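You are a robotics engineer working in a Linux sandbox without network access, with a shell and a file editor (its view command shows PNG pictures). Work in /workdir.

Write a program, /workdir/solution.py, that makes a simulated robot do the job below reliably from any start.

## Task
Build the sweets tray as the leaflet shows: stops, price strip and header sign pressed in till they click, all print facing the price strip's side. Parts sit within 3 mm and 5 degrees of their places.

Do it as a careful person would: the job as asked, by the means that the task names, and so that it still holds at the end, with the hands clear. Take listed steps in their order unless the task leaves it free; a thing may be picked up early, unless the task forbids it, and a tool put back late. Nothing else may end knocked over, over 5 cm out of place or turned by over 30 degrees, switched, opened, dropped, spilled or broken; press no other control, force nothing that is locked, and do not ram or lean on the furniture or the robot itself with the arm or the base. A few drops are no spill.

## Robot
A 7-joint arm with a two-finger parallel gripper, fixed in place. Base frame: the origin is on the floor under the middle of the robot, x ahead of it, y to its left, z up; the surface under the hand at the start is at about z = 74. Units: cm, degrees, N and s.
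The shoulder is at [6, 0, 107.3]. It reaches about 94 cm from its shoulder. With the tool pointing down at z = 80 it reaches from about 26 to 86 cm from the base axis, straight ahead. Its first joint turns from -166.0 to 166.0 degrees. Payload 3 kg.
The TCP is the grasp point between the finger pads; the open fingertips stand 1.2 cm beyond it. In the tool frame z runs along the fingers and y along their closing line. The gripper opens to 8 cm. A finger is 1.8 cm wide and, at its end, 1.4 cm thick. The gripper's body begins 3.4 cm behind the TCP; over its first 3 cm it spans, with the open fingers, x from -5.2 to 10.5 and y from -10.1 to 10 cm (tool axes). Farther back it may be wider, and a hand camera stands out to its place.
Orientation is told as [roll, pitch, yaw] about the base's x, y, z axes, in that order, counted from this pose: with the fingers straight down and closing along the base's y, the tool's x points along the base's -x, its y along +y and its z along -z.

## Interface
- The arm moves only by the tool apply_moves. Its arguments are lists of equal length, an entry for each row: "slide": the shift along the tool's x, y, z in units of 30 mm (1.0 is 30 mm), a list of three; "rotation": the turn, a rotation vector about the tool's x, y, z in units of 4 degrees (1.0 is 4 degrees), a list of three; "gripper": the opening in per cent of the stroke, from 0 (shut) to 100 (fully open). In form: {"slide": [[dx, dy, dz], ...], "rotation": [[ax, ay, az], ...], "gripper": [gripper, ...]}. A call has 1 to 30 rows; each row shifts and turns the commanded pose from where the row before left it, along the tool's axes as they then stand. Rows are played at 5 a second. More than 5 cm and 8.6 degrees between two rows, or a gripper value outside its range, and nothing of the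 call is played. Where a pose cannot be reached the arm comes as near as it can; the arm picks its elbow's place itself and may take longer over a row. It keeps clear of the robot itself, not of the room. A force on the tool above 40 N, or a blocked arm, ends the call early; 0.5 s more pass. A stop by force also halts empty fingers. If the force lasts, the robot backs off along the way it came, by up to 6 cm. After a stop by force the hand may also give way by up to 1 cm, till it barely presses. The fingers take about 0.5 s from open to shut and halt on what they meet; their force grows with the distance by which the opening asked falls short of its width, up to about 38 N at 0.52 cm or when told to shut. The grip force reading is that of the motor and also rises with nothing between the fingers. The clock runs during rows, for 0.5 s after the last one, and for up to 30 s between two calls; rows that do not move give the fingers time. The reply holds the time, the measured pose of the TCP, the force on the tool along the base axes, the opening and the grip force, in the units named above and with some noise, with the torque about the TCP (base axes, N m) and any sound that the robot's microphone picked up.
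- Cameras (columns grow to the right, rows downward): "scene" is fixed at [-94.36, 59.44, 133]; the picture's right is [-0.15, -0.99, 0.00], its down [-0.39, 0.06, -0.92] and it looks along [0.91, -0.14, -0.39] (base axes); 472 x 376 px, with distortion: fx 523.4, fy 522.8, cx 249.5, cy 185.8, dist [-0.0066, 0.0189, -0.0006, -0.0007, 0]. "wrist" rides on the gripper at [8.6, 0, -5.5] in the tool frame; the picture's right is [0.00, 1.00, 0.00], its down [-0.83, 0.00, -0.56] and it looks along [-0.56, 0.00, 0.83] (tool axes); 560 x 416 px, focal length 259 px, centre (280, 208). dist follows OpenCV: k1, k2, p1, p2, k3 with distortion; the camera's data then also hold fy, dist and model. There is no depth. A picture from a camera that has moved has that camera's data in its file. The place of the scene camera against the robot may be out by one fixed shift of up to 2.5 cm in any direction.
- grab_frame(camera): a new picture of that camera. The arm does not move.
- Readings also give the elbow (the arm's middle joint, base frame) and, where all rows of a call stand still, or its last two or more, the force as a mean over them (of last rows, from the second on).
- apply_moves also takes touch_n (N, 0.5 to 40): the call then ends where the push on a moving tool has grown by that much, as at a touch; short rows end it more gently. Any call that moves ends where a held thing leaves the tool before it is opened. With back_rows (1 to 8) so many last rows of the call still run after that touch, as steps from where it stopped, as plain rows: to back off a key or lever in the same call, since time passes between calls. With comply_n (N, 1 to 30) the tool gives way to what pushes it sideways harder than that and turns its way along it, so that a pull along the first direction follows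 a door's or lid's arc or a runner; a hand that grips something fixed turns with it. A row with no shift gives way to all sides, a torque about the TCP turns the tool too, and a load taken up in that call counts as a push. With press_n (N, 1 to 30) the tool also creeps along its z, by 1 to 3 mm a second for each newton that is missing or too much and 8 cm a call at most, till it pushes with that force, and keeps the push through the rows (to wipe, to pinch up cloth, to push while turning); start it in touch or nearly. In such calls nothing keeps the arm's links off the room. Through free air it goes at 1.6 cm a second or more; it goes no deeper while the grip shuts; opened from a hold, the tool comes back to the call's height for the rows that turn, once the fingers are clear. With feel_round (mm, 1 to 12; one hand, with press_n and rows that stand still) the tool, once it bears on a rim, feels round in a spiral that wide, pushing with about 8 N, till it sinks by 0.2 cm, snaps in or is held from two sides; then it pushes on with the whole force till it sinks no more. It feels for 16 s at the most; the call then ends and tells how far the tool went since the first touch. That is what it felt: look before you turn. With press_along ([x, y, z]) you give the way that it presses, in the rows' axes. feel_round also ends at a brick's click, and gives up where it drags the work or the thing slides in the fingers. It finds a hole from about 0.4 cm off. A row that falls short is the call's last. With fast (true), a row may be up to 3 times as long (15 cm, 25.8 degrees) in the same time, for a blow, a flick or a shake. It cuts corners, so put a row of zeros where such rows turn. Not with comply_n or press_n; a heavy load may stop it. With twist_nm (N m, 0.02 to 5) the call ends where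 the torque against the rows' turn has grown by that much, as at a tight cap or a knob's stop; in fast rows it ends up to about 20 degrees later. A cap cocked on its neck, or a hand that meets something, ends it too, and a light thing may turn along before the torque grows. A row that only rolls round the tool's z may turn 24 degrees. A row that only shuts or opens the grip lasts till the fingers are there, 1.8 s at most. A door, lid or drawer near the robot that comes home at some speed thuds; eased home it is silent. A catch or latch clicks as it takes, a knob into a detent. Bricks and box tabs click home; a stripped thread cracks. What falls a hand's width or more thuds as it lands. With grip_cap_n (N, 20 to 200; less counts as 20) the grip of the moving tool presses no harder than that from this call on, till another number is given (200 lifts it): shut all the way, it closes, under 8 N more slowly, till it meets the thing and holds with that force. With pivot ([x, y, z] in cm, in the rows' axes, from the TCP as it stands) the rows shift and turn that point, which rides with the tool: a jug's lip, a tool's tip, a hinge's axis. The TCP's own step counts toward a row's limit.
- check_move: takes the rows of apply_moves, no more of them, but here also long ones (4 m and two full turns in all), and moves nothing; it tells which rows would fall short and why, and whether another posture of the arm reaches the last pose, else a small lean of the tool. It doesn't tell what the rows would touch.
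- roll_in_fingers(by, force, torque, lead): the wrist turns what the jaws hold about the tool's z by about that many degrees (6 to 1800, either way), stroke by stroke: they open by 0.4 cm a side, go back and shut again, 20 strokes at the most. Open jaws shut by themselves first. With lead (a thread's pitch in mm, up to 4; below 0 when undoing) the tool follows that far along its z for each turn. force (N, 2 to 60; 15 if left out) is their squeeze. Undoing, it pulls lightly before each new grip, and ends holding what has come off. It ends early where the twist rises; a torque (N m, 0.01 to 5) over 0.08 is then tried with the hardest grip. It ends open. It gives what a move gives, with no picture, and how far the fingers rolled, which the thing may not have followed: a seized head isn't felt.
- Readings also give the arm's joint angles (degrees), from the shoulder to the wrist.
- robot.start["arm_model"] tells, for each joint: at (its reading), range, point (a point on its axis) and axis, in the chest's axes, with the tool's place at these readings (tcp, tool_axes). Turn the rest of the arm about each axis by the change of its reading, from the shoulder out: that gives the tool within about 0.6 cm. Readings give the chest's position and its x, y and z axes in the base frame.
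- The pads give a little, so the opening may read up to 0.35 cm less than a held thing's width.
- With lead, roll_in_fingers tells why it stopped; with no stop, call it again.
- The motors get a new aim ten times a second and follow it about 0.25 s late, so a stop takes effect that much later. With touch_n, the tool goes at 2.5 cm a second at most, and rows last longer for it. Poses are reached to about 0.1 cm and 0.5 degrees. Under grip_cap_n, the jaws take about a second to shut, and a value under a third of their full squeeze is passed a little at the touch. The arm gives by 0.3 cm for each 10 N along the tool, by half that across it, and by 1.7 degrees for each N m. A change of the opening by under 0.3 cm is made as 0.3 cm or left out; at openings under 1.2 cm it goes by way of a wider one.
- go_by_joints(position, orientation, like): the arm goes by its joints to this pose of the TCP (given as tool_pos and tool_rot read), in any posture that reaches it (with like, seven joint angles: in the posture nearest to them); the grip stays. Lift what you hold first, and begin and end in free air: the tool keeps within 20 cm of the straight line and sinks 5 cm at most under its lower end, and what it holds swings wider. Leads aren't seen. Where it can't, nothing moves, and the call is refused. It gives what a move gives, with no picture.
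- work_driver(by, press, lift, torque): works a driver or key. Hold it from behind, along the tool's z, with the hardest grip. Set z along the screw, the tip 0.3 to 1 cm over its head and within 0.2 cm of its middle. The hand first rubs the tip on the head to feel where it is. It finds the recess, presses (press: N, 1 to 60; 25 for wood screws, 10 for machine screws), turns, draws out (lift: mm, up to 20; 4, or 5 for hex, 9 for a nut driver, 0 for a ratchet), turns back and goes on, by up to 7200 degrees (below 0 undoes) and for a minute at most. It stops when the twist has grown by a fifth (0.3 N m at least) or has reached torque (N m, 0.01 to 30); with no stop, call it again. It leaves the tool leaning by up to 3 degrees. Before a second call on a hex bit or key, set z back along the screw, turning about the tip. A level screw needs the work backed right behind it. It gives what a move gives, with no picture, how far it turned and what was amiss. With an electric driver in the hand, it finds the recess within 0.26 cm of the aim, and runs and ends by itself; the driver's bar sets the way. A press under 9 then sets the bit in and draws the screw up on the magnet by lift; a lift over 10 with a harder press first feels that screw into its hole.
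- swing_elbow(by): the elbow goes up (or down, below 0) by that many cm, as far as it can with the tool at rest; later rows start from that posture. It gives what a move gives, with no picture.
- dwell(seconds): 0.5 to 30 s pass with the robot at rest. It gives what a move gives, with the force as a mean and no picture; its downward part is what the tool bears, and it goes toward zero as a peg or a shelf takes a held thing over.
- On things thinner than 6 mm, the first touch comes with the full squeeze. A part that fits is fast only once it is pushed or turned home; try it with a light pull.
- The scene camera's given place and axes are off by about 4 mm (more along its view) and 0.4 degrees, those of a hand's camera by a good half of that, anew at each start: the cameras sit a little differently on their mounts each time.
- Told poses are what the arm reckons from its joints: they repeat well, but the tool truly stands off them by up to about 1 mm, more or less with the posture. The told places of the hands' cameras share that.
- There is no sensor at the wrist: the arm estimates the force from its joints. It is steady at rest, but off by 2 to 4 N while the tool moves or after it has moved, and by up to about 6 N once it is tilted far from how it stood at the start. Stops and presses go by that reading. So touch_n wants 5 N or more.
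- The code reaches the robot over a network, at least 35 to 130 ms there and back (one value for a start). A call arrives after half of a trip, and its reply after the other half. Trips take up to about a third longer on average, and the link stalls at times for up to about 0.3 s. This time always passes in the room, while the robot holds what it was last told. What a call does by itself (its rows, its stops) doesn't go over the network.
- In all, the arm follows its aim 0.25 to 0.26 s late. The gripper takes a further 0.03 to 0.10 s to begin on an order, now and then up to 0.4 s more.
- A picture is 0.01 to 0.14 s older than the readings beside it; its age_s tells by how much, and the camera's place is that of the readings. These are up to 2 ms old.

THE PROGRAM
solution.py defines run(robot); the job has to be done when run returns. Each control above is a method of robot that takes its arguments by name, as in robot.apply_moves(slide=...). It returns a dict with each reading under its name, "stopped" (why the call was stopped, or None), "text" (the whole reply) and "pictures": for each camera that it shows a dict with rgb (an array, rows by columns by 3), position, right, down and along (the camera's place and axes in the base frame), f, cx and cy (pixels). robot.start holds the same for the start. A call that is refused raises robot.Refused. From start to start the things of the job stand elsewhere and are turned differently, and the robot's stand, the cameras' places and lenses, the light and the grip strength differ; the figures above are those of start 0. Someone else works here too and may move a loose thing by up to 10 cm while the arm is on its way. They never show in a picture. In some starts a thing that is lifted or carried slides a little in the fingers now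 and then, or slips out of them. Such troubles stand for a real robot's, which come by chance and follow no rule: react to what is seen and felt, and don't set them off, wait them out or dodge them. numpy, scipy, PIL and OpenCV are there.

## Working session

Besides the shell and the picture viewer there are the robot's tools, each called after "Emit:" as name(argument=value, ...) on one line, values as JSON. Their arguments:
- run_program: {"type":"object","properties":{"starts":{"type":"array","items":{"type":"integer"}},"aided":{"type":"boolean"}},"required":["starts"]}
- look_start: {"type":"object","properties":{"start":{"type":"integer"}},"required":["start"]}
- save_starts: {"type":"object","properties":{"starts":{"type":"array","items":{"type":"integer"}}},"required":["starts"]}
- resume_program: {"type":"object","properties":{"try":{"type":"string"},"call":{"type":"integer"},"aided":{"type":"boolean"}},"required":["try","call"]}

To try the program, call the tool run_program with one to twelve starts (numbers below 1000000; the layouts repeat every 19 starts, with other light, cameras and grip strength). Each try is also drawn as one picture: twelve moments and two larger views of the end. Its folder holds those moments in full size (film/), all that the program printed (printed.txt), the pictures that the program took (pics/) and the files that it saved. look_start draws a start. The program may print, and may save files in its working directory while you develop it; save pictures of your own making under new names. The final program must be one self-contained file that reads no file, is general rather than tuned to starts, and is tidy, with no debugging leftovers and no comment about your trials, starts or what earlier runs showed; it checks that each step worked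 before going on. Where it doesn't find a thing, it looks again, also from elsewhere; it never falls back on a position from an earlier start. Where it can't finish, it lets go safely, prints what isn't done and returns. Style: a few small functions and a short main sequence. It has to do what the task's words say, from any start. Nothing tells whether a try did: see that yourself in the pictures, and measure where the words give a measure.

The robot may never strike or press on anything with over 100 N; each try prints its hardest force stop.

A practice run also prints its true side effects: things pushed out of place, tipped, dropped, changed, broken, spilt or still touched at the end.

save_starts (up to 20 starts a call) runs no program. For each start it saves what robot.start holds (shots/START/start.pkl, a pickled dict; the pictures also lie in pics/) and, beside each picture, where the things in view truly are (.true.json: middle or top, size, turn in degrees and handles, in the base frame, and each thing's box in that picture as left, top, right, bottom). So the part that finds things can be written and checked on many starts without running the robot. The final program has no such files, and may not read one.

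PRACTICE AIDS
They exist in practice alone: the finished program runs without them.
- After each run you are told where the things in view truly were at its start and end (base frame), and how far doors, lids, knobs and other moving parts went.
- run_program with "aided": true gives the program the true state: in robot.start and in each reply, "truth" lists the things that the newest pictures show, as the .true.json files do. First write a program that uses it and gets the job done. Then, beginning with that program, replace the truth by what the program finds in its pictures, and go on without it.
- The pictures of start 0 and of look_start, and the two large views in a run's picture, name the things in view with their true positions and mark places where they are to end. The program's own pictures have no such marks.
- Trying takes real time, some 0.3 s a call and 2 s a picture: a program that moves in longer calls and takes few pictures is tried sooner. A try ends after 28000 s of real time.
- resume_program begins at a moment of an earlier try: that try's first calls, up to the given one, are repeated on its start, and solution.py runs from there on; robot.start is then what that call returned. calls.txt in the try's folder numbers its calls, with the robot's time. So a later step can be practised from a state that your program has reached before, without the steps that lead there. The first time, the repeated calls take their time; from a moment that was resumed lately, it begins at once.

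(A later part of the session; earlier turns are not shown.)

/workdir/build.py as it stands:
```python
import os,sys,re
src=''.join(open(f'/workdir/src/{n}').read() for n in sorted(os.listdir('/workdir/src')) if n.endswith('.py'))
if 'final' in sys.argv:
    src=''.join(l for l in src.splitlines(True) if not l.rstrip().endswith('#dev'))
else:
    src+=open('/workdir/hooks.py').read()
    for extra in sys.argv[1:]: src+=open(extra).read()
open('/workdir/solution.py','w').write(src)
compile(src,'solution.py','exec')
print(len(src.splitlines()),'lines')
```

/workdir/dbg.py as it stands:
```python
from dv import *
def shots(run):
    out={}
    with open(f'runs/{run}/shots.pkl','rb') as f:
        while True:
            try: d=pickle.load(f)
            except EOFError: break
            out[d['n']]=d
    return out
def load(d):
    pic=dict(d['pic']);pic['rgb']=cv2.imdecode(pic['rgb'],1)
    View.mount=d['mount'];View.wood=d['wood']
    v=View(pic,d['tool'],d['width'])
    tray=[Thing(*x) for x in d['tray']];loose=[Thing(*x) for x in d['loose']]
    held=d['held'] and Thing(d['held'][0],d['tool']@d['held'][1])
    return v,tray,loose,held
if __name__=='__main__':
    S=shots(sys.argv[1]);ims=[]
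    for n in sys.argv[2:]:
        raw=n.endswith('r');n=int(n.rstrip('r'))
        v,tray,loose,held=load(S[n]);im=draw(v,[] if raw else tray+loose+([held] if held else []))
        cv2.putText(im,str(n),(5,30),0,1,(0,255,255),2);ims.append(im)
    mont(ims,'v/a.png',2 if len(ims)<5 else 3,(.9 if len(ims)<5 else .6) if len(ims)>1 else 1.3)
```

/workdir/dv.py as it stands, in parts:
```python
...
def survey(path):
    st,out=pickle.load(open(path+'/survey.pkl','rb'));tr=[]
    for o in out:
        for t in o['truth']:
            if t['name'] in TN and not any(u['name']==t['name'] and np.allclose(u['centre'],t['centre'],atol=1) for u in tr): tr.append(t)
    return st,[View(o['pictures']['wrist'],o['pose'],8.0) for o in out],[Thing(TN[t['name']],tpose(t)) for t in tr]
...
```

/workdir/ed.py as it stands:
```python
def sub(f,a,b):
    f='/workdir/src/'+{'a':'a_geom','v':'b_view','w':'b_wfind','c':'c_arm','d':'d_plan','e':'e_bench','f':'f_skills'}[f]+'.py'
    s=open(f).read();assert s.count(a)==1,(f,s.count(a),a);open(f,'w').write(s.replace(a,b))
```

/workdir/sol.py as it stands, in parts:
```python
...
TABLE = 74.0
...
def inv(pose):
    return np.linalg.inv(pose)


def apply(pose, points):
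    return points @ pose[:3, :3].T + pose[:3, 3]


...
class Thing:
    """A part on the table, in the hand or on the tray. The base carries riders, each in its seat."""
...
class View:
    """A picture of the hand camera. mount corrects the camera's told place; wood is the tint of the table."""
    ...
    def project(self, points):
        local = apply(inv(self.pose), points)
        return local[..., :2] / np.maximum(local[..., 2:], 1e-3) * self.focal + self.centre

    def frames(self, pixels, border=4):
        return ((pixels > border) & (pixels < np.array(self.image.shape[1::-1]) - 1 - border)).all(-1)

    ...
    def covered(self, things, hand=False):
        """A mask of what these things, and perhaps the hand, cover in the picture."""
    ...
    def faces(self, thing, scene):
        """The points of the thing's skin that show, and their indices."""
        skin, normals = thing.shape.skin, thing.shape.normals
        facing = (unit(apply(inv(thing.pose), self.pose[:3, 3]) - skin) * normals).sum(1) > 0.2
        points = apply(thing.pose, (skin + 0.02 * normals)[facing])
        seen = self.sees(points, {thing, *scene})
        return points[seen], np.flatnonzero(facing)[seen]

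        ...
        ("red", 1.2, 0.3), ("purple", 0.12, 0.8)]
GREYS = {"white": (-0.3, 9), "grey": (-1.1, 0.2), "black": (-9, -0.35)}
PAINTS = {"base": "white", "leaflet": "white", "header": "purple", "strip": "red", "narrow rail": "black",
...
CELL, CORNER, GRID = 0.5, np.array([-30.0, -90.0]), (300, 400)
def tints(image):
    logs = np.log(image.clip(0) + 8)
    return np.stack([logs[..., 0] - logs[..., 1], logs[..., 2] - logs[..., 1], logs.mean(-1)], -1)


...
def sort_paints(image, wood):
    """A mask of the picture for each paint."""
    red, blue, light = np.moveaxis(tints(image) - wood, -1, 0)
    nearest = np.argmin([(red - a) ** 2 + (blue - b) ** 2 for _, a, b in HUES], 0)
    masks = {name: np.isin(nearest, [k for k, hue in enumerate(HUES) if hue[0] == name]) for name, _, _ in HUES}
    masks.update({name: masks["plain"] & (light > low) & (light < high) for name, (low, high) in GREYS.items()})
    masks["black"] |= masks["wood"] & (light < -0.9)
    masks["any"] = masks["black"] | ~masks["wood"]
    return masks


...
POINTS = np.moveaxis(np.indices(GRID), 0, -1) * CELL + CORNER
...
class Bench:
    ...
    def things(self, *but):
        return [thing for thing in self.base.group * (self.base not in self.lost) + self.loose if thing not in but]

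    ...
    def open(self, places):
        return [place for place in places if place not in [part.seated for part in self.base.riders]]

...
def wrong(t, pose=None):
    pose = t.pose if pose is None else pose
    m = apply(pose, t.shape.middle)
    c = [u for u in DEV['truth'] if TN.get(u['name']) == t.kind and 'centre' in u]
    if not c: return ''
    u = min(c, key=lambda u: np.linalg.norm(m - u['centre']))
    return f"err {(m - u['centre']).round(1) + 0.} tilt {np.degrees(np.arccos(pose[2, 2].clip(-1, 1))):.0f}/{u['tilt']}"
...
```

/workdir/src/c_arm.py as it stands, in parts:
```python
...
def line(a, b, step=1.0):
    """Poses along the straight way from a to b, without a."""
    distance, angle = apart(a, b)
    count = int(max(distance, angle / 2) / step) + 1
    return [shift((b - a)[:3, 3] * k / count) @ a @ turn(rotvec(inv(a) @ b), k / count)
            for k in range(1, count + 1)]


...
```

View /workdir/v/a.png

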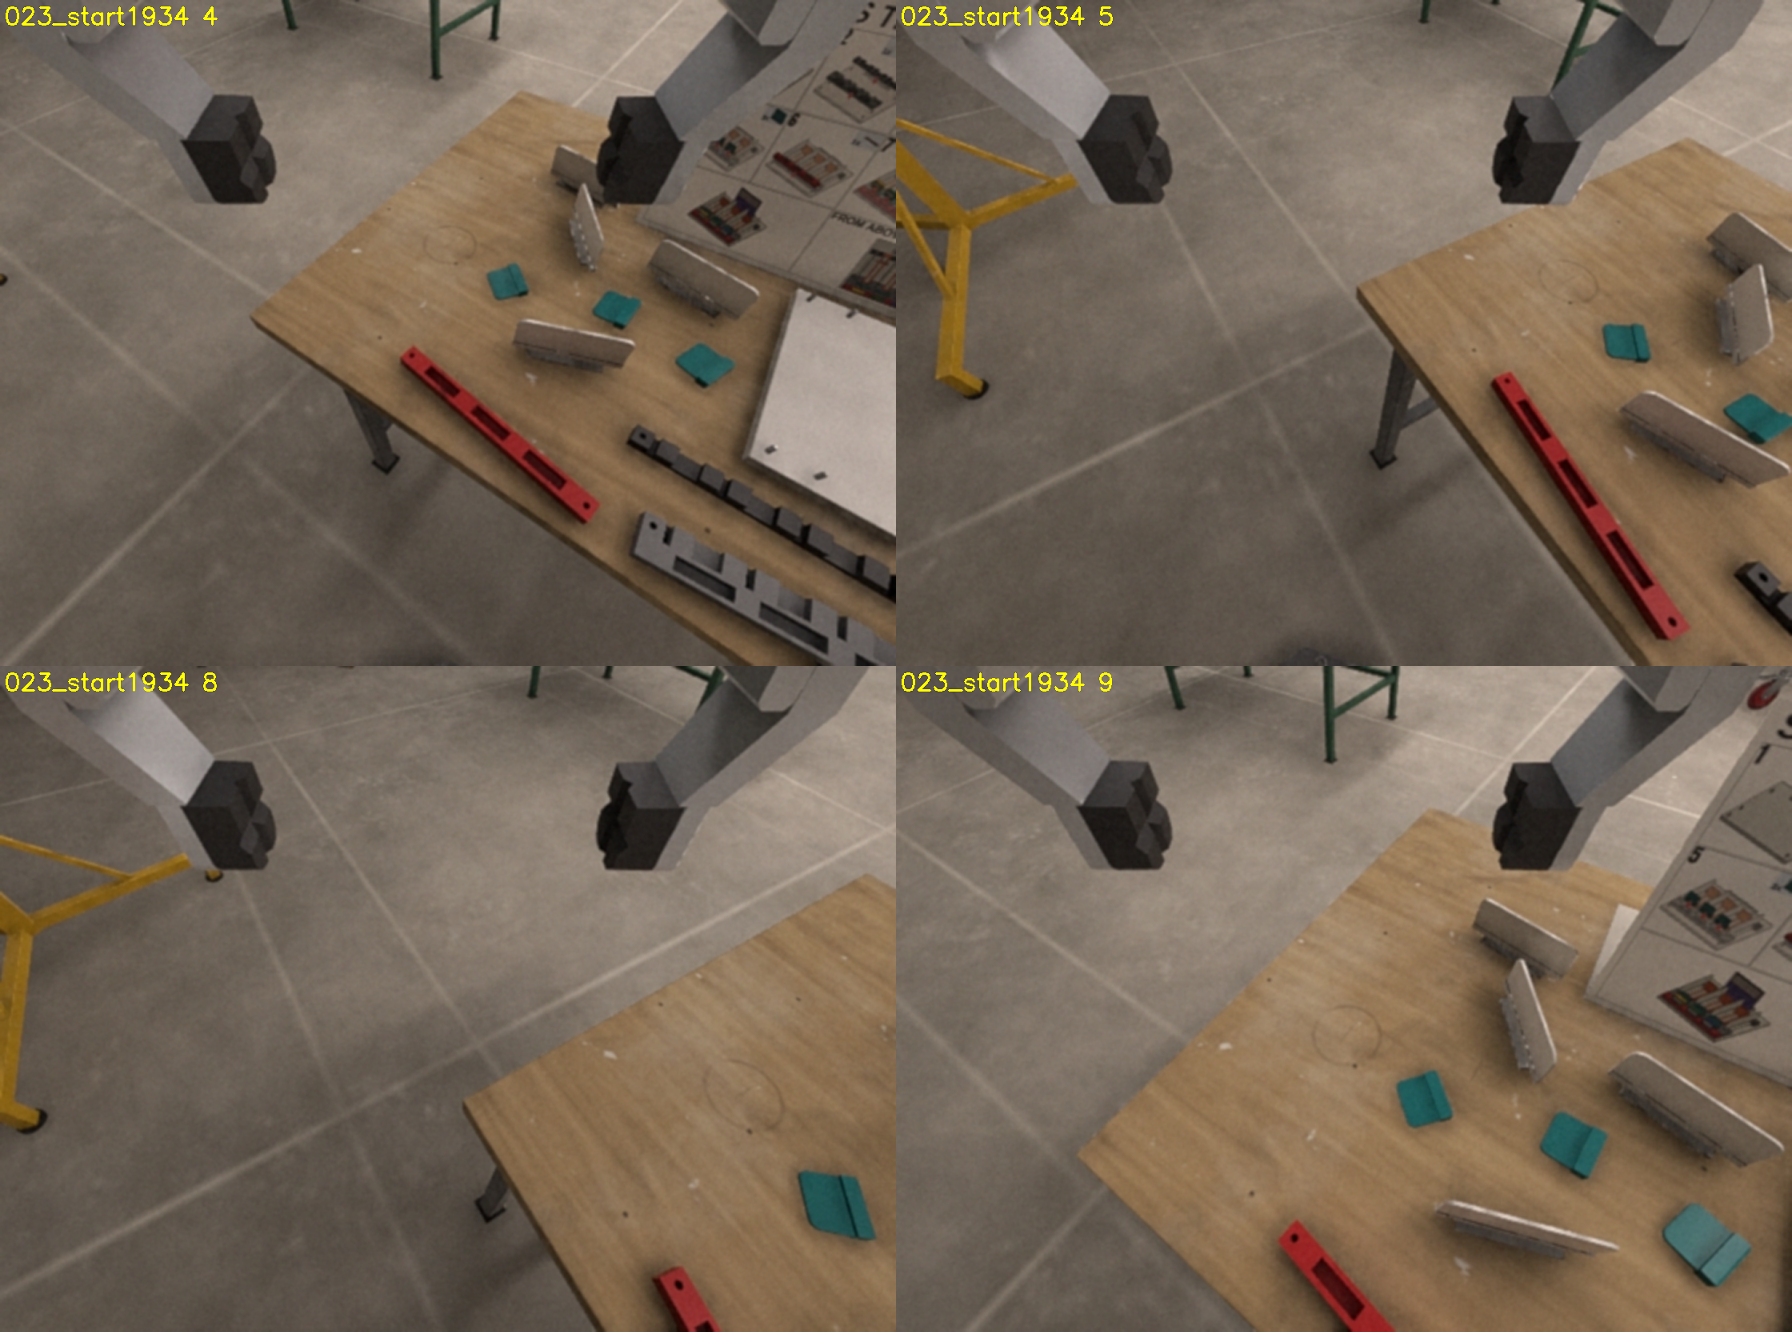

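```bash
cd /workdir && export OMP_NUM_THREADS=1 OPENBLAS_NUM_THREADS=1; cat > t19.py <<'E'
from dbg import *
import glob,os
np.set_printoptions(precision=2,suppress=True,linewidth=200)
data={}
for r in sorted(glob.glob('runs/023_*')+glob.glob('runs/019_*')+glob.glob('runs/017_*')):
    r=os.path.basename(r);S=shots(r)
    ref=shots('023_start1915')[17] if r.endswith('1934') else S[17]
    tray=[Thing(*x) for x in ref['tray']];loose=[Thing(*x) for x in ref['loose']]
    table=np.unpackbits(S[17]['table']).reshape(GRID)>0
    D=[];W=[]
    for n in range(1,13):
        d=dict(S[n],mount=S[17]['mount'],wood=S[17]['wood']);v,*_=load(d)
        T=tints(v.image)-View.wood
        for t in loose:
            if t.name=='divider':
                p,i=v.faces(t,loose+tray);sk=t.shape.skin[i]
                p=p[(sk[:,2]>2.3)&(sk[:,2]<5.7)&(np.abs(sk[:,1])<5.5)]
                c,rr=v.project(p).round().astype(int).T;D.append(T[rr,c])
        g=POINTS[cv2.erode(table.astype(np.uint8),np.ones((13,13)))>0][::7];g=np.c_[g,np.full(len(g),TABLE)]
        g=g[v.frames(v.project(g))&(apply(inv(v.pose),g)[:,2]>3)];c,rr=v.project(g).round().astype(int).T
        ok=cv2.dilate(v.covered(loose+tray,hand=True).astype(np.uint8),np.ones((5,5)))[rr,c]==0;W.append(T[rr,c][ok])
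    D=np.concatenate(D);W=np.concatenate(W);data[r]=(D,W)
    if r.startswith('023') or np.percentile(D[:,1],20)<.13:
        print(r[4:].ljust(10),'div r',np.percentile(D[:,0],[20,50,80]),'b',np.percentile(D[:,1],[5,20,50]),'l',np.percentile(D[:,2],[5,20,50]),'| wood b',np.percentile(W[:,1],[80,95,99]),'l',np.percentile(W[:,2],[5,50,95]))
pickle.dump(data,open('tint.pkl','wb'))
E
python t19.py
```

```text
start1900  div r [-0.11 -0.1  -0.09] b [0.17 0.18 0.19] l [-0.05  0.07  0.17] | wood b [0.04 0.08 0.19] l [-0.24  0.02  0.2 ]
start1901  div r [-0.1  -0.09 -0.09] b [0.18 0.18 0.19] l [-0.11 -0.03  0.08] | wood b [0.04 0.08 0.18] l [-0.2   0.02  0.16]
start1911  div r [-0.11 -0.1  -0.1 ] b [0.18 0.18 0.19] l [0.06 0.13 0.18] | wood b [0.04 0.07 0.09] l [-0.2   0.01  0.23]
start1912  div r [-0.11 -0.1  -0.06] b [0.17 0.18 0.2 ] l [-0.15 -0.06  0.02] | wood b [0.03 0.07 0.09] l [-0.18  0.03  0.16]
start1913  div r [-0.11 -0.1  -0.09] b [0.17 0.19 0.2 ] l [-0.17  0.    0.29] | wood b [0.03 0.07 0.09] l [-0.24  0.01  0.21]
start1914  div r [-0.11 -0.1  -0.1 ] b [0.18 0.18 0.19] l [-0.08  0.    0.13] | wood b [0.04 0.07 0.18] l [-0.22  0.01  0.18]
start1915  div r [-0.1  -0.09 -0.08] b [0.17 0.18 0.18] l [-0.11 -0.05  0.03] | wood b [0.04 0.08 0.2 ] l [-0.18  0.02  0.18]
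start1916  div r [-0.11 -0.1  -0.09] b [0.17 0.18 0.19] l [-0.04  0.03  0.11] | wood b [0.04 0.07 0.08] l [-0.19  0.    0.14]
start1917  div r [-0.11 -0.1  -0.09] b [0.18 0.19 0.2 ] l [-0.1   0.01  0.14] | wood b [0.04 0.07 0.09] l [-0.21  0.03  0.17]
start1918  div r [-0.11 -0.09 -0.09] b [0.17 0.18 0.18] l [-0.12 -0.05  0.02] | wood b [0.04 0.08 0.19] l [-0.23  0.02  0.17]
start1931  div r [-0.11 -0.09 -0.05] b [0.19 0.2  0.21] l [-0.12 -0.02  0.08] | wood b [0.04 0.08 0.11] l [-0.18  0.03  0.16]
start1934  div r [-0.08 -0.07 -0.05] b [0.1  0.12 0.13] l [-0.4  -0.33 -0.26] | wood b [0.04 0.07 0.2 ] l [-0.22  0.07  0.26]
```

```bash
cd /workdir && python - <<'E'
import pickle,numpy as np,cv2
d=pickle.load(open('tint.pkl','rb'))
ax=np.array([-.12,.22])/np.hypot(.12,.22)
W=np.concatenate([w for _,w in d.values()]);D=np.concatenate([x for k,(x,_) in d.items() if not k.endswith('1934')]);B=d['023_start1934'][0]
def h(P):
    H=np.histogram2d(P[:,2],P[:,:2]@ax,bins=(140,120),range=((-.9,.5),(-.2,.4)))[0][::-1]
    return (np.log1p(H)/np.log1p(H.max())*255).astype(np.uint8)
im=cv2.resize(np.dstack([h(D),h(W),h(B)]),None,fx=5,fy=4,interpolation=cv2.INTER_NEAREST)
for x in (0,.1,.2): cv2.line(im,(int((x+.2)*1000),0),(int((x+.2)*1000),560),(120,120,120));cv2.putText(im,str(x),(int((x+.2)*1000),550),0,.5,(255,255,255))
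for y in (0,-.3,-.6): cv2.line(im,(0,int((.5-y)*400)),(600,int((.5-y)*400)),(120,120,120));cv2.putText(im,str(y),(0,int((.5-y)*400)),0,.5,(255,255,255))
cv2.imwrite('v/a.png',im)
E
cat shots/3/pics/000_scene.true.json | head -c 700
```

```text
{"time_s": 0.0, "things": [{"name": "display tray base", "centre": [47.2, 47.3, 75.5], "size": [27.0, 22.0, 3.1], "yaw": -45.0, "tilt": 0, "foot_top_z": [74.0, 77.1], "box": [155, 170, 278, 220]}, {"name": "narrow notched rail", "centre": [36.9, 33.3, 74.8], "size": [25.6, 2.0, 1.6], "yaw": -42.0, "tilt": 0, "foot_top_z": [74.0, 75.6], "box": [271, 181, 303, 226]}, {"name": "wide notched rail", "centre": [55.1, 26.7, 74.8], "size": [25.6, 4.1, 1.6], "yaw": 44.0, "tilt": 0, "foot_top_z": [74.0, 75.6], "box": [236, 165, 323, 187]}, {"name": "lane divider", "centre": [25.1, 84.9, 77.1], "size": [2.0, 12.8, 6.2], "yaw": 22.0, "tilt": 0, "foot_top_z": [74.0, 80.2], "box": [20, 231, 99, 284]}, {"n
```

View /workdir/v/a.png

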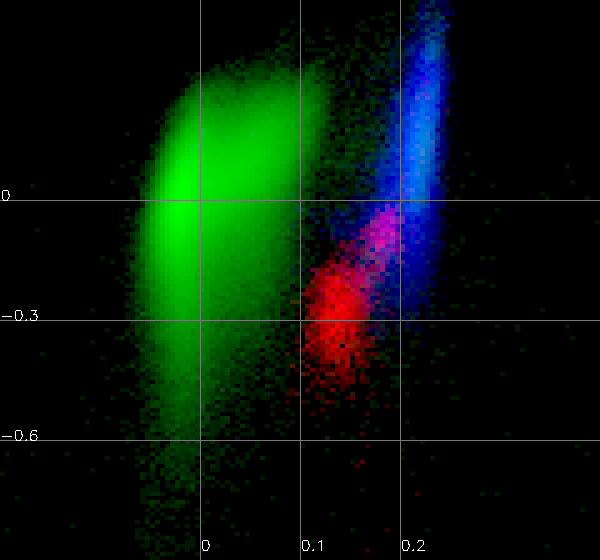

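Emit:
save_starts(starts=[1934,3000,3001,3002,3003,3004,3005,3006,3007,3008,3009,3010,3011,3012,3013,3014,3015,3016,3017,3018])

```text
shots/1934: start.pkl, pics/000_scene.true.json, pics/000_wrist.true.json
shots/3000: start.pkl, pics/000_scene.true.json, pics/000_wrist.true.json
shots/3001: start.pkl, pics/000_scene.true.json, pics/000_wrist.true.json
shots/3002: start.pkl, pics/000_scene.true.json, pics/000_wrist.true.json
shots/3003: start.pkl, pics/000_scene.true.json, pics/000_wrist.true.json
shots/3004: start.pkl, pics/000_scene.true.json, pics/000_wrist.true.json
shots/3005: start.pkl, pics/000_scene.true.json, pics/000_wrist.true.json
shots/3006: start.pkl, pics/000_scene.true.json, pics/000_wrist.true.json
shots/3007: start.pkl, pics/000_scene.true.json, pics/000_wrist.true.json
shots/3008: start.pkl, pics/000_scene.true.json, pics/000_wrist.true.json
shots/3009: start.pkl, pics/000_scene.true.json, pics/000_wrist.true.json
shots/3010: start.pkl, pics/000_scene.true.json, pics/000_wrist.true.json
shots/3011: start.pkl, pics/000_scene.true.json, pics/000_wrist.true.json
shots/3012: start.pkl, pics/000_scene.true.json, pics/000_wrist.true.json
shots/3013: start.pkl, pics/000_scene.true.json, pics/000_wrist.true.json
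shots/3014: start.pkl, pics/000_scene.true.json, pics/000_wrist.true.json
shots/3015: start.pkl, pics/000_scene.true.json, pics/000_wrist.true.json
shots/3016: start.pkl, pics/000_scene.true.json, pics/000_wrist.true.json
shots/3017: start.pkl, pics/000_scene.true.json, pics/000_wrist.true.json
shots/3018: start.pkl, pics/000_scene.true.json, pics/000_wrist.true.json
```

```bash
cd /workdir && python - <<'E'
import cv2,numpy as np,glob
ims=[]
for s in [1934]+list(range(3000,3019)):
    im=cv2.imread(f'shots/{s}/pics/000_scene.png');im=cv2.resize(im[60:330],(330,189),interpolation=cv2.INTER_AREA);cv2.putText(im,str(s),(3,15),0,.5,(0,255,255));ims.append(im)
cv2.imwrite('v/a.png',np.vstack([np.hstack(ims[i:i+5]) for i in range(0,20,5)]))
E
cat tsurv.py
```

```text
from dbg import *
class R:
    start=pickle.load(open('shots/1/start.pkl','rb'))
PL=Planner(Joints(R.start));sol.Planner=lambda j:PL
for run in sys.argv[1:]:
    S=shots(run);n0=min(n for n in S if S[n]['tray'] and S[n]['tray'][0][1] is not None)
    V=[load(S[n])[0] for n in range(1,n0+4)];View.mount=np.eye(4)
    b=Bench(R);b.overview=lambda *a:V[:-4];b.circle=lambda *a:V[-4:];DEV['truth']=[t for n in range(1,n0) for t in S[n]['truth']]
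    t0=time.time();b.survey();print(run,n0,round(time.time()-t0),[t.name for t in b.lost],[wrong(t) for t in b.things()])
```

View /workdir/v/a.png

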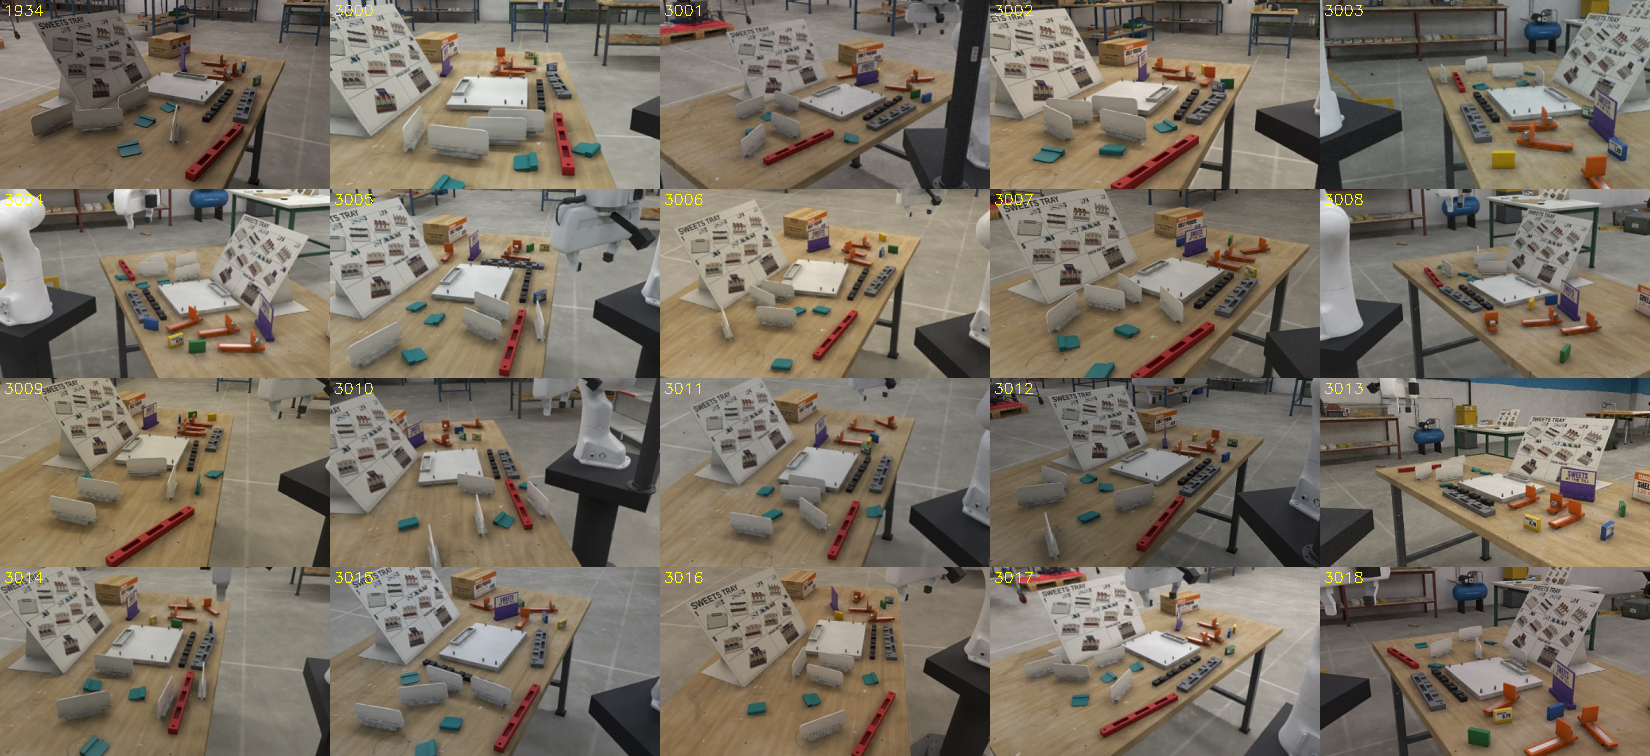

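```bash
cd /workdir && export OMP_NUM_THREADS=1 OPENBLAS_NUM_THREADS=1; python - <<'E'
from ed import sub
sub('w', '''    masks.update({name: masks["plain"]''', '''    # In dim light a white face takes on much of the table's hue.
    pale = masks["wood"] & (0.88 * blue - 0.48 * red > 0.118 + 0.11 * light.clip(-0.45))
    masks["plain"], masks["wood"] = masks["plain"] | pale, masks["wood"] & ~pale
    masks.update({name: masks["plain"]''')
sub('w', '"white": (-0.3, 9)', '"white": (-0.55, 9)')
s=open('tsurv.py').read()
s=s.replace("t0=time.time();b.survey();print(run,n0,round(time.time()-t0),[t.name for t in b.lost],[wrong(t) for t in b.things()])",
"""out=[];sol.log=lambda *a:out.append(a)
    t0=time.time();b.survey()
    import re
    e=[np.abs(np.array(re.findall(r'-?\\d+\\.\\d*',wrong(t))[:3],float)).max() for t in b.things() if wrong(t)]
    sc=lambda n:np.min([a[3] for a in out if a[0]=='  detect' and a[1]==n and a[3] is not None],0).round(2)
    print(run,n0,round(time.time()-t0),[t.name for t in b.lost],np.round(sorted(e)[-3:],1),sc('divider'),sc('base'),sc('wide rail'),sc('narrow rail'),sc('leaflet'),flush=True)""")
open('tsurv.py','w').write(s)
E
python build.py; cat dv.py | head -12; R=$(ls runs | grep -E '^0(23|19|17)_'); A=$(echo "$R" | awk 'NR%2'); B=$(echo "$R" | awk 'NR%2==0'); (python tsurv.py $A > o1.txt 2>&1 &  python tsurv.py $B > o2.txt 2>&1; wait); cat o1.txt o2.txt | cut -c1-170
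```

```text
1787 lines
import pickle,glob,time,sys
from mont import mont
src=''.join(open(f'/workdir/src/{n}').read() for n in sorted(__import__('os').listdir('/workdir/src')) if n.endswith('.py'))
src+=open('/workdir/hooks.py').read()
if open('/workdir/sol.py').read()!=src:
    import os;open(f'/tmp/sol{os.getpid()}','w').write(src);os.system(f'cp /tmp/sol{os.getpid()} /workdir/sol.tmp{os.getpid()}; mv /workdir/sol.tmp{os.getpid()} /workdir/sol.py')
from sol import *
import sol
TN={'display tray base':'base','narrow notched rail':'narrow rail','wide notched rail':'wide rail','lane divider':'divider','spring pusher':'pusher','price tag':'tag','front stop':'stop','price strip':'strip','header sign':'header'}
def tpose(t):
    k=TN[t['name']];x,y,z=t['centre']
    if k=='stop' and z<75:
017_start1 13 24 ['blue tag'] [0.1 0.1 0.2] [2.5  0.96 0.54] [2.56 1.   0.58] [2.43 0.96 0.48] [2.44 0.86 0.58] [2.03 0.94 0.38]
017_start11 13 26 [] [0.1 0.1 0.2] [2.64 0.98 0.71] [2.72 1.   0.74] [2.72 0.96 0.77] [2.57 0.93 0.68] [2.51 0.93 0.84]
017_start2 13 25 [] [0.1 0.1 0.2] [2.59 0.98 0.62] [2.52 1.   0.67] [2.59 0.97 0.62] [2.47 0.87 0.61] [2.21 0.94 0.62]
017_start3 13 24 [] [0.1 0.1 0.2] [2.6  0.95 0.63] [2.63 0.99 0.64] [2.62 0.95 0.66] [2.55 0.88 0.67] [2.35 0.92 0.67]
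017_start33 13 24 [] [0.1 0.2 0.2] [2.59 0.97 0.64] [2.49 0.99 0.54] [2.39 0.96 0.43] [2.4  0.89 0.52] [2.24 0.93 0.63]
017_start6 13 24 [] [0.1 0.1 0.2] [2.56 0.95 0.61] [2.68 1.   0.7 ] [2.46 0.92 0.55] [2.53 0.88 0.65] [2.13 0.92 0.46]
019_start19 13 23 ['stop'] [0.1 0.1 0.2] [2.51 0.98 0.56] [2.69 1.   0.69] [2.68 0.96 0.72] [2.53 0.86 0.67] [2.27 0.94 0.65]
019_start25 13 23 [] [0.1 0.1 0.2] [2.51 0.97 0.53] [2.63 1.   0.65] [2.46 0.95 0.52] [2.38 0.86 0.53] [2.36 0.95 0.66]
019_start28 13 23 [] [0.1 0.1 0.2] [2.63 0.97 0.64] [2.73 0.99 0.75] [2.7  0.94 0.76] [2.56 0.87 0.7 ] [1.84 0.82 0.32]
019_start31 13 23 [] [0.1 0.1 0.2] [2.38 0.93 0.46] [2.66 1.   0.68] [2.52 0.96 0.57] [2.39 0.87 0.53] [2.09 0.94 0.49]
019_start34 13 24 [] [0.2 0.2 0.4] [2.45 0.97 0.52] [2.55 1.   0.63] [2.58 0.96 0.63] [2.41 0.79 0.62] [2.36 0.96 0.69]
019_start36 13 24 [] [0.1 0.1 0.2] [2.5  0.96 0.63] [2.68 1.   0.69] [2.39 0.93 0.48] [2.42 0.83 0.59] [2.29 0.93 0.66]
023_start1900 13 23 [] [0.1 0.1 0.2] [2.56 0.97 0.65] [2.76 1.   0.77] [2.65 0.93 0.72] [2.57 0.89 0.69] [2.39 0.92 0.79]
023_start1911 13 24 [] [0.1 0.1 0.2] [2.67 0.97 0.73] [2.78 1.   0.78] [2.85 0.96 0.89] [2.71 0.94 0.82] [2.22 0.93 0.55]
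023_start1913 13 23 [] [0.2 0.3 0.4] [2.35 0.96 0.39] [2.54 0.99 0.55] [2.38 0.94 0.47] [2.28 0.88 0.45] [2.34 0.96 0.63]
023_start1915 13 23 [] [0.1 0.2 0.2] [2.48 0.94 0.5 ] [2.46 1.   0.56] [2.32 0.96 0.38] [2.33 0.82 0.51] [1.97 0.95 0.3 ]
023_start1917 13 23 [] [0.2 0.2 0.2] [2.48 0.95 0.63] [2.7  1.   0.72] [2.51 0.93 0.59] [2.51 0.89 0.63] [2.4  0.93 0.78]
023_start1931 13 22 [] [0.1 0.1 0.2] [2.63 0.98 0.65] [2.81 1.   0.82] [2.78 0.97 0.82] [2.7  0.92 0.78] [2.4  0.93 0.81]
017_start10 13 24 [] [0.1 0.2 0.2] [2.5  0.92 0.56] [2.77 1.   0.78] [2.69 0.95 0.75] [2.53 0.85 0.69] [2.   0.93 0.37]
017_start17 13 25 [] [0.2 0.2 0.2] [2.37 0.96 0.52] [2.65 1.   0.69] [2.45 0.95 0.51] [2.4  0.83 0.57] [2.26 0.93 0.63]
017_start26 13 25 [] [0.1 0.1 0.2] [2.43 0.94 0.5 ] [2.55 1.   0.7 ] [2.68 0.95 0.74] [2.43 0.87 0.57] [2.11 0.93 0.39]
017_start32 13 24 [] [0.2 0.2 5. ] [2.45 0.96 0.48] [2.47 0.99 0.48] [2.47 0.95 0.52] [2.32 0.9  0.44] [2.29 0.95 0.6 ]
017_start5 13 24 [] [0.1 0.1 0.2] [2.48 0.96 0.51] [2.76 1.   0.78] [2.47 0.95 0.53] [2.41 0.85 0.58] [2.14 0.93 0.49]
017_start8 13 24 [] [0.1 0.2 0.2] [2.52 0.97 0.55] [2.59 1.   0.64] [2.71 0.97 0.75] [2.53 0.85 0.68] [2.   0.94 0.37]
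019_start23 13 24 [] [0.1 0.1 0.2] [2.64 0.98 0.66] [2.79 1.   0.82] [2.72 0.96 0.77] [2.67 0.91 0.76] [2.37 0.93 0.75]
019_start26 13 22 [] [0.1 0.1 0.2] [2.49 0.94 0.56] [2.55 1.   0.7 ] [2.68 0.95 0.73] [2.43 0.88 0.56] [2.11 0.93 0.39]
019_start29 13 23 [] [0.1 0.1 0.2] [2.48 0.91 0.58] [2.74 1.   0.74] [2.52 0.94 0.6 ] [2.51 0.93 0.59] [2.01 0.91 0.4 ]
019_start33 13 23 [] [0.1 0.2 0.2] [2.58 0.97 0.62] [2.52 0.99 0.57] [2.39 0.96 0.44] [2.41 0.89 0.52] [2.21 0.93 0.61]
019_start35 13 23 ['blue tag'] [0.1 0.1 0.2] [2.59 0.95 0.62] [2.46 0.99 0.5 ] [2.4  0.96 0.46] [2.35 0.86 0.5 ] [2.17 0.92 0.65]
019_start37 13 21 [] [0.1 0.1 0.2] [2.48 0.98 0.52] [2.7  1.   0.72] [2.54 0.97 0.57] [2.43 0.89 0.54] [1.99 0.93 0.41]
023_start1901 13 22 [] [0.2 0.2 0.2] [2.61 0.98 0.63] [2.68 1.   0.69] [2.49 0.95 0.55] [2.49 0.86 0.63] [2.28 0.93 0.63]
023_start1912 13 22 [] [0.1 0.1 0.2] [2.5  0.96 0.54] [2.63 0.99 0.64] [2.59 0.95 0.64] [2.56 0.93 0.63] [2.2  0.94 0.6 ]
023_start1914 13 23 [] [0.1 0.1 0.2] [2.6  0.97 0.62] [2.71 1.   0.75] [2.66 0.97 0.69] [2.51 0.87 0.65] [2.32 0.94 0.7 ]
023_start1916 13 23 [] [0.1 0.1 0.2] [2.57 0.97 0.59] [2.74 1.   0.79] [2.56 0.97 0.59] [2.46 0.89 0.59] [2.05 0.94 0.52]
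023_start1918 13 22 [] [0.1 0.1 0.2] [2.41 0.94 0.51] [2.62 1.   0.63] [2.51 0.98 0.53] [2.47 0.92 0.55] [2.05 0.92 0.47]
023_start1934 13 23 ['divider'] [0.3 0.3 0.3] [2.08 0.79 0.46] [2.47 0.99 0.58] [2.49 0.9  0.59] [2.33 0.83 0.51] [2.19 0.91 0.56]
```

Emit:
save_starts(starts=[3019,3020,3021,3022,3023,3024,3025,3026,3027,3028,3029,3030,3031,3032,3033,3034,3035,3036,3037,3038])

```text
shots/3019: start.pkl, pics/000_scene.true.json, pics/000_wrist.true.json
shots/3020: start.pkl, pics/000_scene.true.json, pics/000_wrist.true.json
shots/3021: start.pkl, pics/000_scene.true.json, pics/000_wrist.true.json
shots/3022: start.pkl, pics/000_scene.true.json, pics/000_wrist.true.json
shots/3023: start.pkl, pics/000_scene.true.json, pics/000_wrist.true.json
shots/3024: start.pkl, pics/000_scene.true.json, pics/000_wrist.true.json
shots/3025: start.pkl, pics/000_scene.true.json, pics/000_wrist.true.json
shots/3026: start.pkl, pics/000_scene.true.json, pics/000_wrist.true.json
shots/3027: start.pkl, pics/000_scene.true.json, pics/000_wrist.true.json
shots/3028: start.pkl, pics/000_scene.true.json, pics/000_wrist.true.json
shots/3029: start.pkl, pics/000_scene.true.json, pics/000_wrist.true.json
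shots/3030: start.pkl, pics/000_scene.true.json, pics/000_wrist.true.json
shots/3031: start.pkl, pics/000_scene.true.json, pics/000_wrist.true.json
shots/3032: start.pkl, pics/000_scene.true.json, pics/000_wrist.true.json
shots/3033: start.pkl, pics/000_scene.true.json, pics/000_wrist.true.json
shots/3034: start.pkl, pics/000_scene.true.json, pics/000_wrist.true.json
shots/3035: start.pkl, pics/000_scene.true.json, pics/000_wrist.true.json
shots/3036: start.pkl, pics/000_scene.true.json, pics/000_wrist.true.json
shots/3037: start.pkl, pics/000_scene.true.json, pics/000_wrist.true.json
shots/3038: start.pkl, pics/000_scene.true.json, pics/000_wrist.true.json
```

Emit:
save_starts(starts=[3039,3040,3041,3042,3043,3044,3045,3046,3047,3048,3049,3050,3051,3052,3053,3054,3055,3056,3057,3058])

```text
shots/3039: start.pkl, pics/000_scene.true.json, pics/000_wrist.true.json
shots/3040: start.pkl, pics/000_scene.true.json, pics/000_wrist.true.json
shots/3041: start.pkl, pics/000_scene.true.json, pics/000_wrist.true.json
shots/3042: start.pkl, pics/000_scene.true.json, pics/000_wrist.true.json
shots/3043: start.pkl, pics/000_scene.true.json, pics/000_wrist.true.json
shots/3044: start.pkl, pics/000_scene.true.json, pics/000_wrist.true.json
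shots/3045: start.pkl, pics/000_scene.true.json, pics/000_wrist.true.json
shots/3046: start.pkl, pics/000_scene.true.json, pics/000_wrist.true.json
shots/3047: start.pkl, pics/000_scene.true.json, pics/000_wrist.true.json
shots/3048: start.pkl, pics/000_scene.true.json, pics/000_wrist.true.json
shots/3049: start.pkl, pics/000_scene.true.json, pics/000_wrist.true.json
shots/3050: start.pkl, pics/000_scene.true.json, pics/000_wrist.true.json
shots/3051: start.pkl, pics/000_scene.true.json, pics/000_wrist.true.json
shots/3052: start.pkl, pics/000_scene.true.json, pics/000_wrist.true.json
shots/3053: start.pkl, pics/000_scene.true.json, pics/000_wrist.true.json
shots/3054: start.pkl, pics/000_scene.true.json, pics/000_wrist.true.json
shots/3055: start.pkl, pics/000_scene.true.json, pics/000_wrist.true.json
shots/3056: start.pkl, pics/000_scene.true.json, pics/000_wrist.true.json
shots/3057: start.pkl, pics/000_scene.true.json, pics/000_wrist.true.json
shots/3058: start.pkl, pics/000_scene.true.json, pics/000_wrist.true.json
```

Emit:
save_starts(starts=[3059,3060,3061,3062,3063,3064,3065,3066,3067,3068,3069,3070,3071,3072,3073,3074,3075,3076,3077,3078])

```text
shots/3059: start.pkl, pics/000_scene.true.json, pics/000_wrist.true.json
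shots/3060: start.pkl, pics/000_scene.true.json, pics/000_wrist.true.json
shots/3061: start.pkl, pics/000_scene.true.json, pics/000_wrist.true.json
shots/3062: start.pkl, pics/000_scene.true.json, pics/000_wrist.true.json
shots/3063: start.pkl, pics/000_scene.true.json, pics/000_wrist.true.json
shots/3064: start.pkl, pics/000_scene.true.json, pics/000_wrist.true.json
shots/3065: start.pkl, pics/000_scene.true.json, pics/000_wrist.true.json
shots/3066: start.pkl, pics/000_scene.true.json, pics/000_wrist.true.json
shots/3067: start.pkl, pics/000_scene.true.json, pics/000_wrist.true.json
shots/3068: start.pkl, pics/000_scene.true.json, pics/000_wrist.true.json
shots/3069: start.pkl, pics/000_scene.true.json, pics/000_wrist.true.json
shots/3070: start.pkl, pics/000_scene.true.json, pics/000_wrist.true.json
shots/3071: start.pkl, pics/000_scene.true.json, pics/000_wrist.true.json
shots/3072: start.pkl, pics/000_scene.true.json, pics/000_wrist.true.json
shots/3073: start.pkl, pics/000_scene.true.json, pics/000_wrist.true.json
shots/3074: start.pkl, pics/000_scene.true.json, pics/000_wrist.true.json
shots/3075: start.pkl, pics/000_scene.true.json, pics/000_wrist.true.json
shots/3076: start.pkl, pics/000_scene.true.json, pics/000_wrist.true.json
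shots/3077: start.pkl, pics/000_scene.true.json, pics/000_wrist.true.json
shots/3078: start.pkl, pics/000_scene.true.json, pics/000_wrist.true.json
```

Emit:
save_starts(starts=[3079,3080,3081,3082,3083,3084,3085,3086,3087,3088,3089,3090,3091,3092,3093,3094,3095,3096,3097,3098])

```text
shots/3079: start.pkl, pics/000_scene.true.json, pics/000_wrist.true.json
shots/3080: start.pkl, pics/000_scene.true.json, pics/000_wrist.true.json
shots/3081: start.pkl, pics/000_scene.true.json, pics/000_wrist.true.json
shots/3082: start.pkl, pics/000_scene.true.json, pics/000_wrist.true.json
shots/3083: start.pkl, pics/000_scene.true.json, pics/000_wrist.true.json
shots/3084: start.pkl, pics/000_scene.true.json, pics/000_wrist.true.json
shots/3085: start.pkl, pics/000_scene.true.json, pics/000_wrist.true.json
shots/3086: start.pkl, pics/000_scene.true.json, pics/000_wrist.true.json
shots/3087: start.pkl, pics/000_scene.true.json, pics/000_wrist.true.json
shots/3088: start.pkl, pics/000_scene.true.json, pics/000_wrist.true.json
shots/3089: start.pkl, pics/000_scene.true.json, pics/000_wrist.true.json
shots/3090: start.pkl, pics/000_scene.true.json, pics/000_wrist.true.json
shots/3091: start.pkl, pics/000_scene.true.json, pics/000_wrist.true.json
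shots/3092: start.pkl, pics/000_scene.true.json, pics/000_wrist.true.json
shots/3093: start.pkl, pics/000_scene.true.json, pics/000_wrist.true.json
shots/3094: start.pkl, pics/000_scene.true.json, pics/000_wrist.true.json
shots/3095: start.pkl, pics/000_scene.true.json, pics/000_wrist.true.json
shots/3096: start.pkl, pics/000_scene.true.json, pics/000_wrist.true.json
shots/3097: start.pkl, pics/000_scene.true.json, pics/000_wrist.true.json
shots/3098: start.pkl, pics/000_scene.true.json, pics/000_wrist.true.json
```

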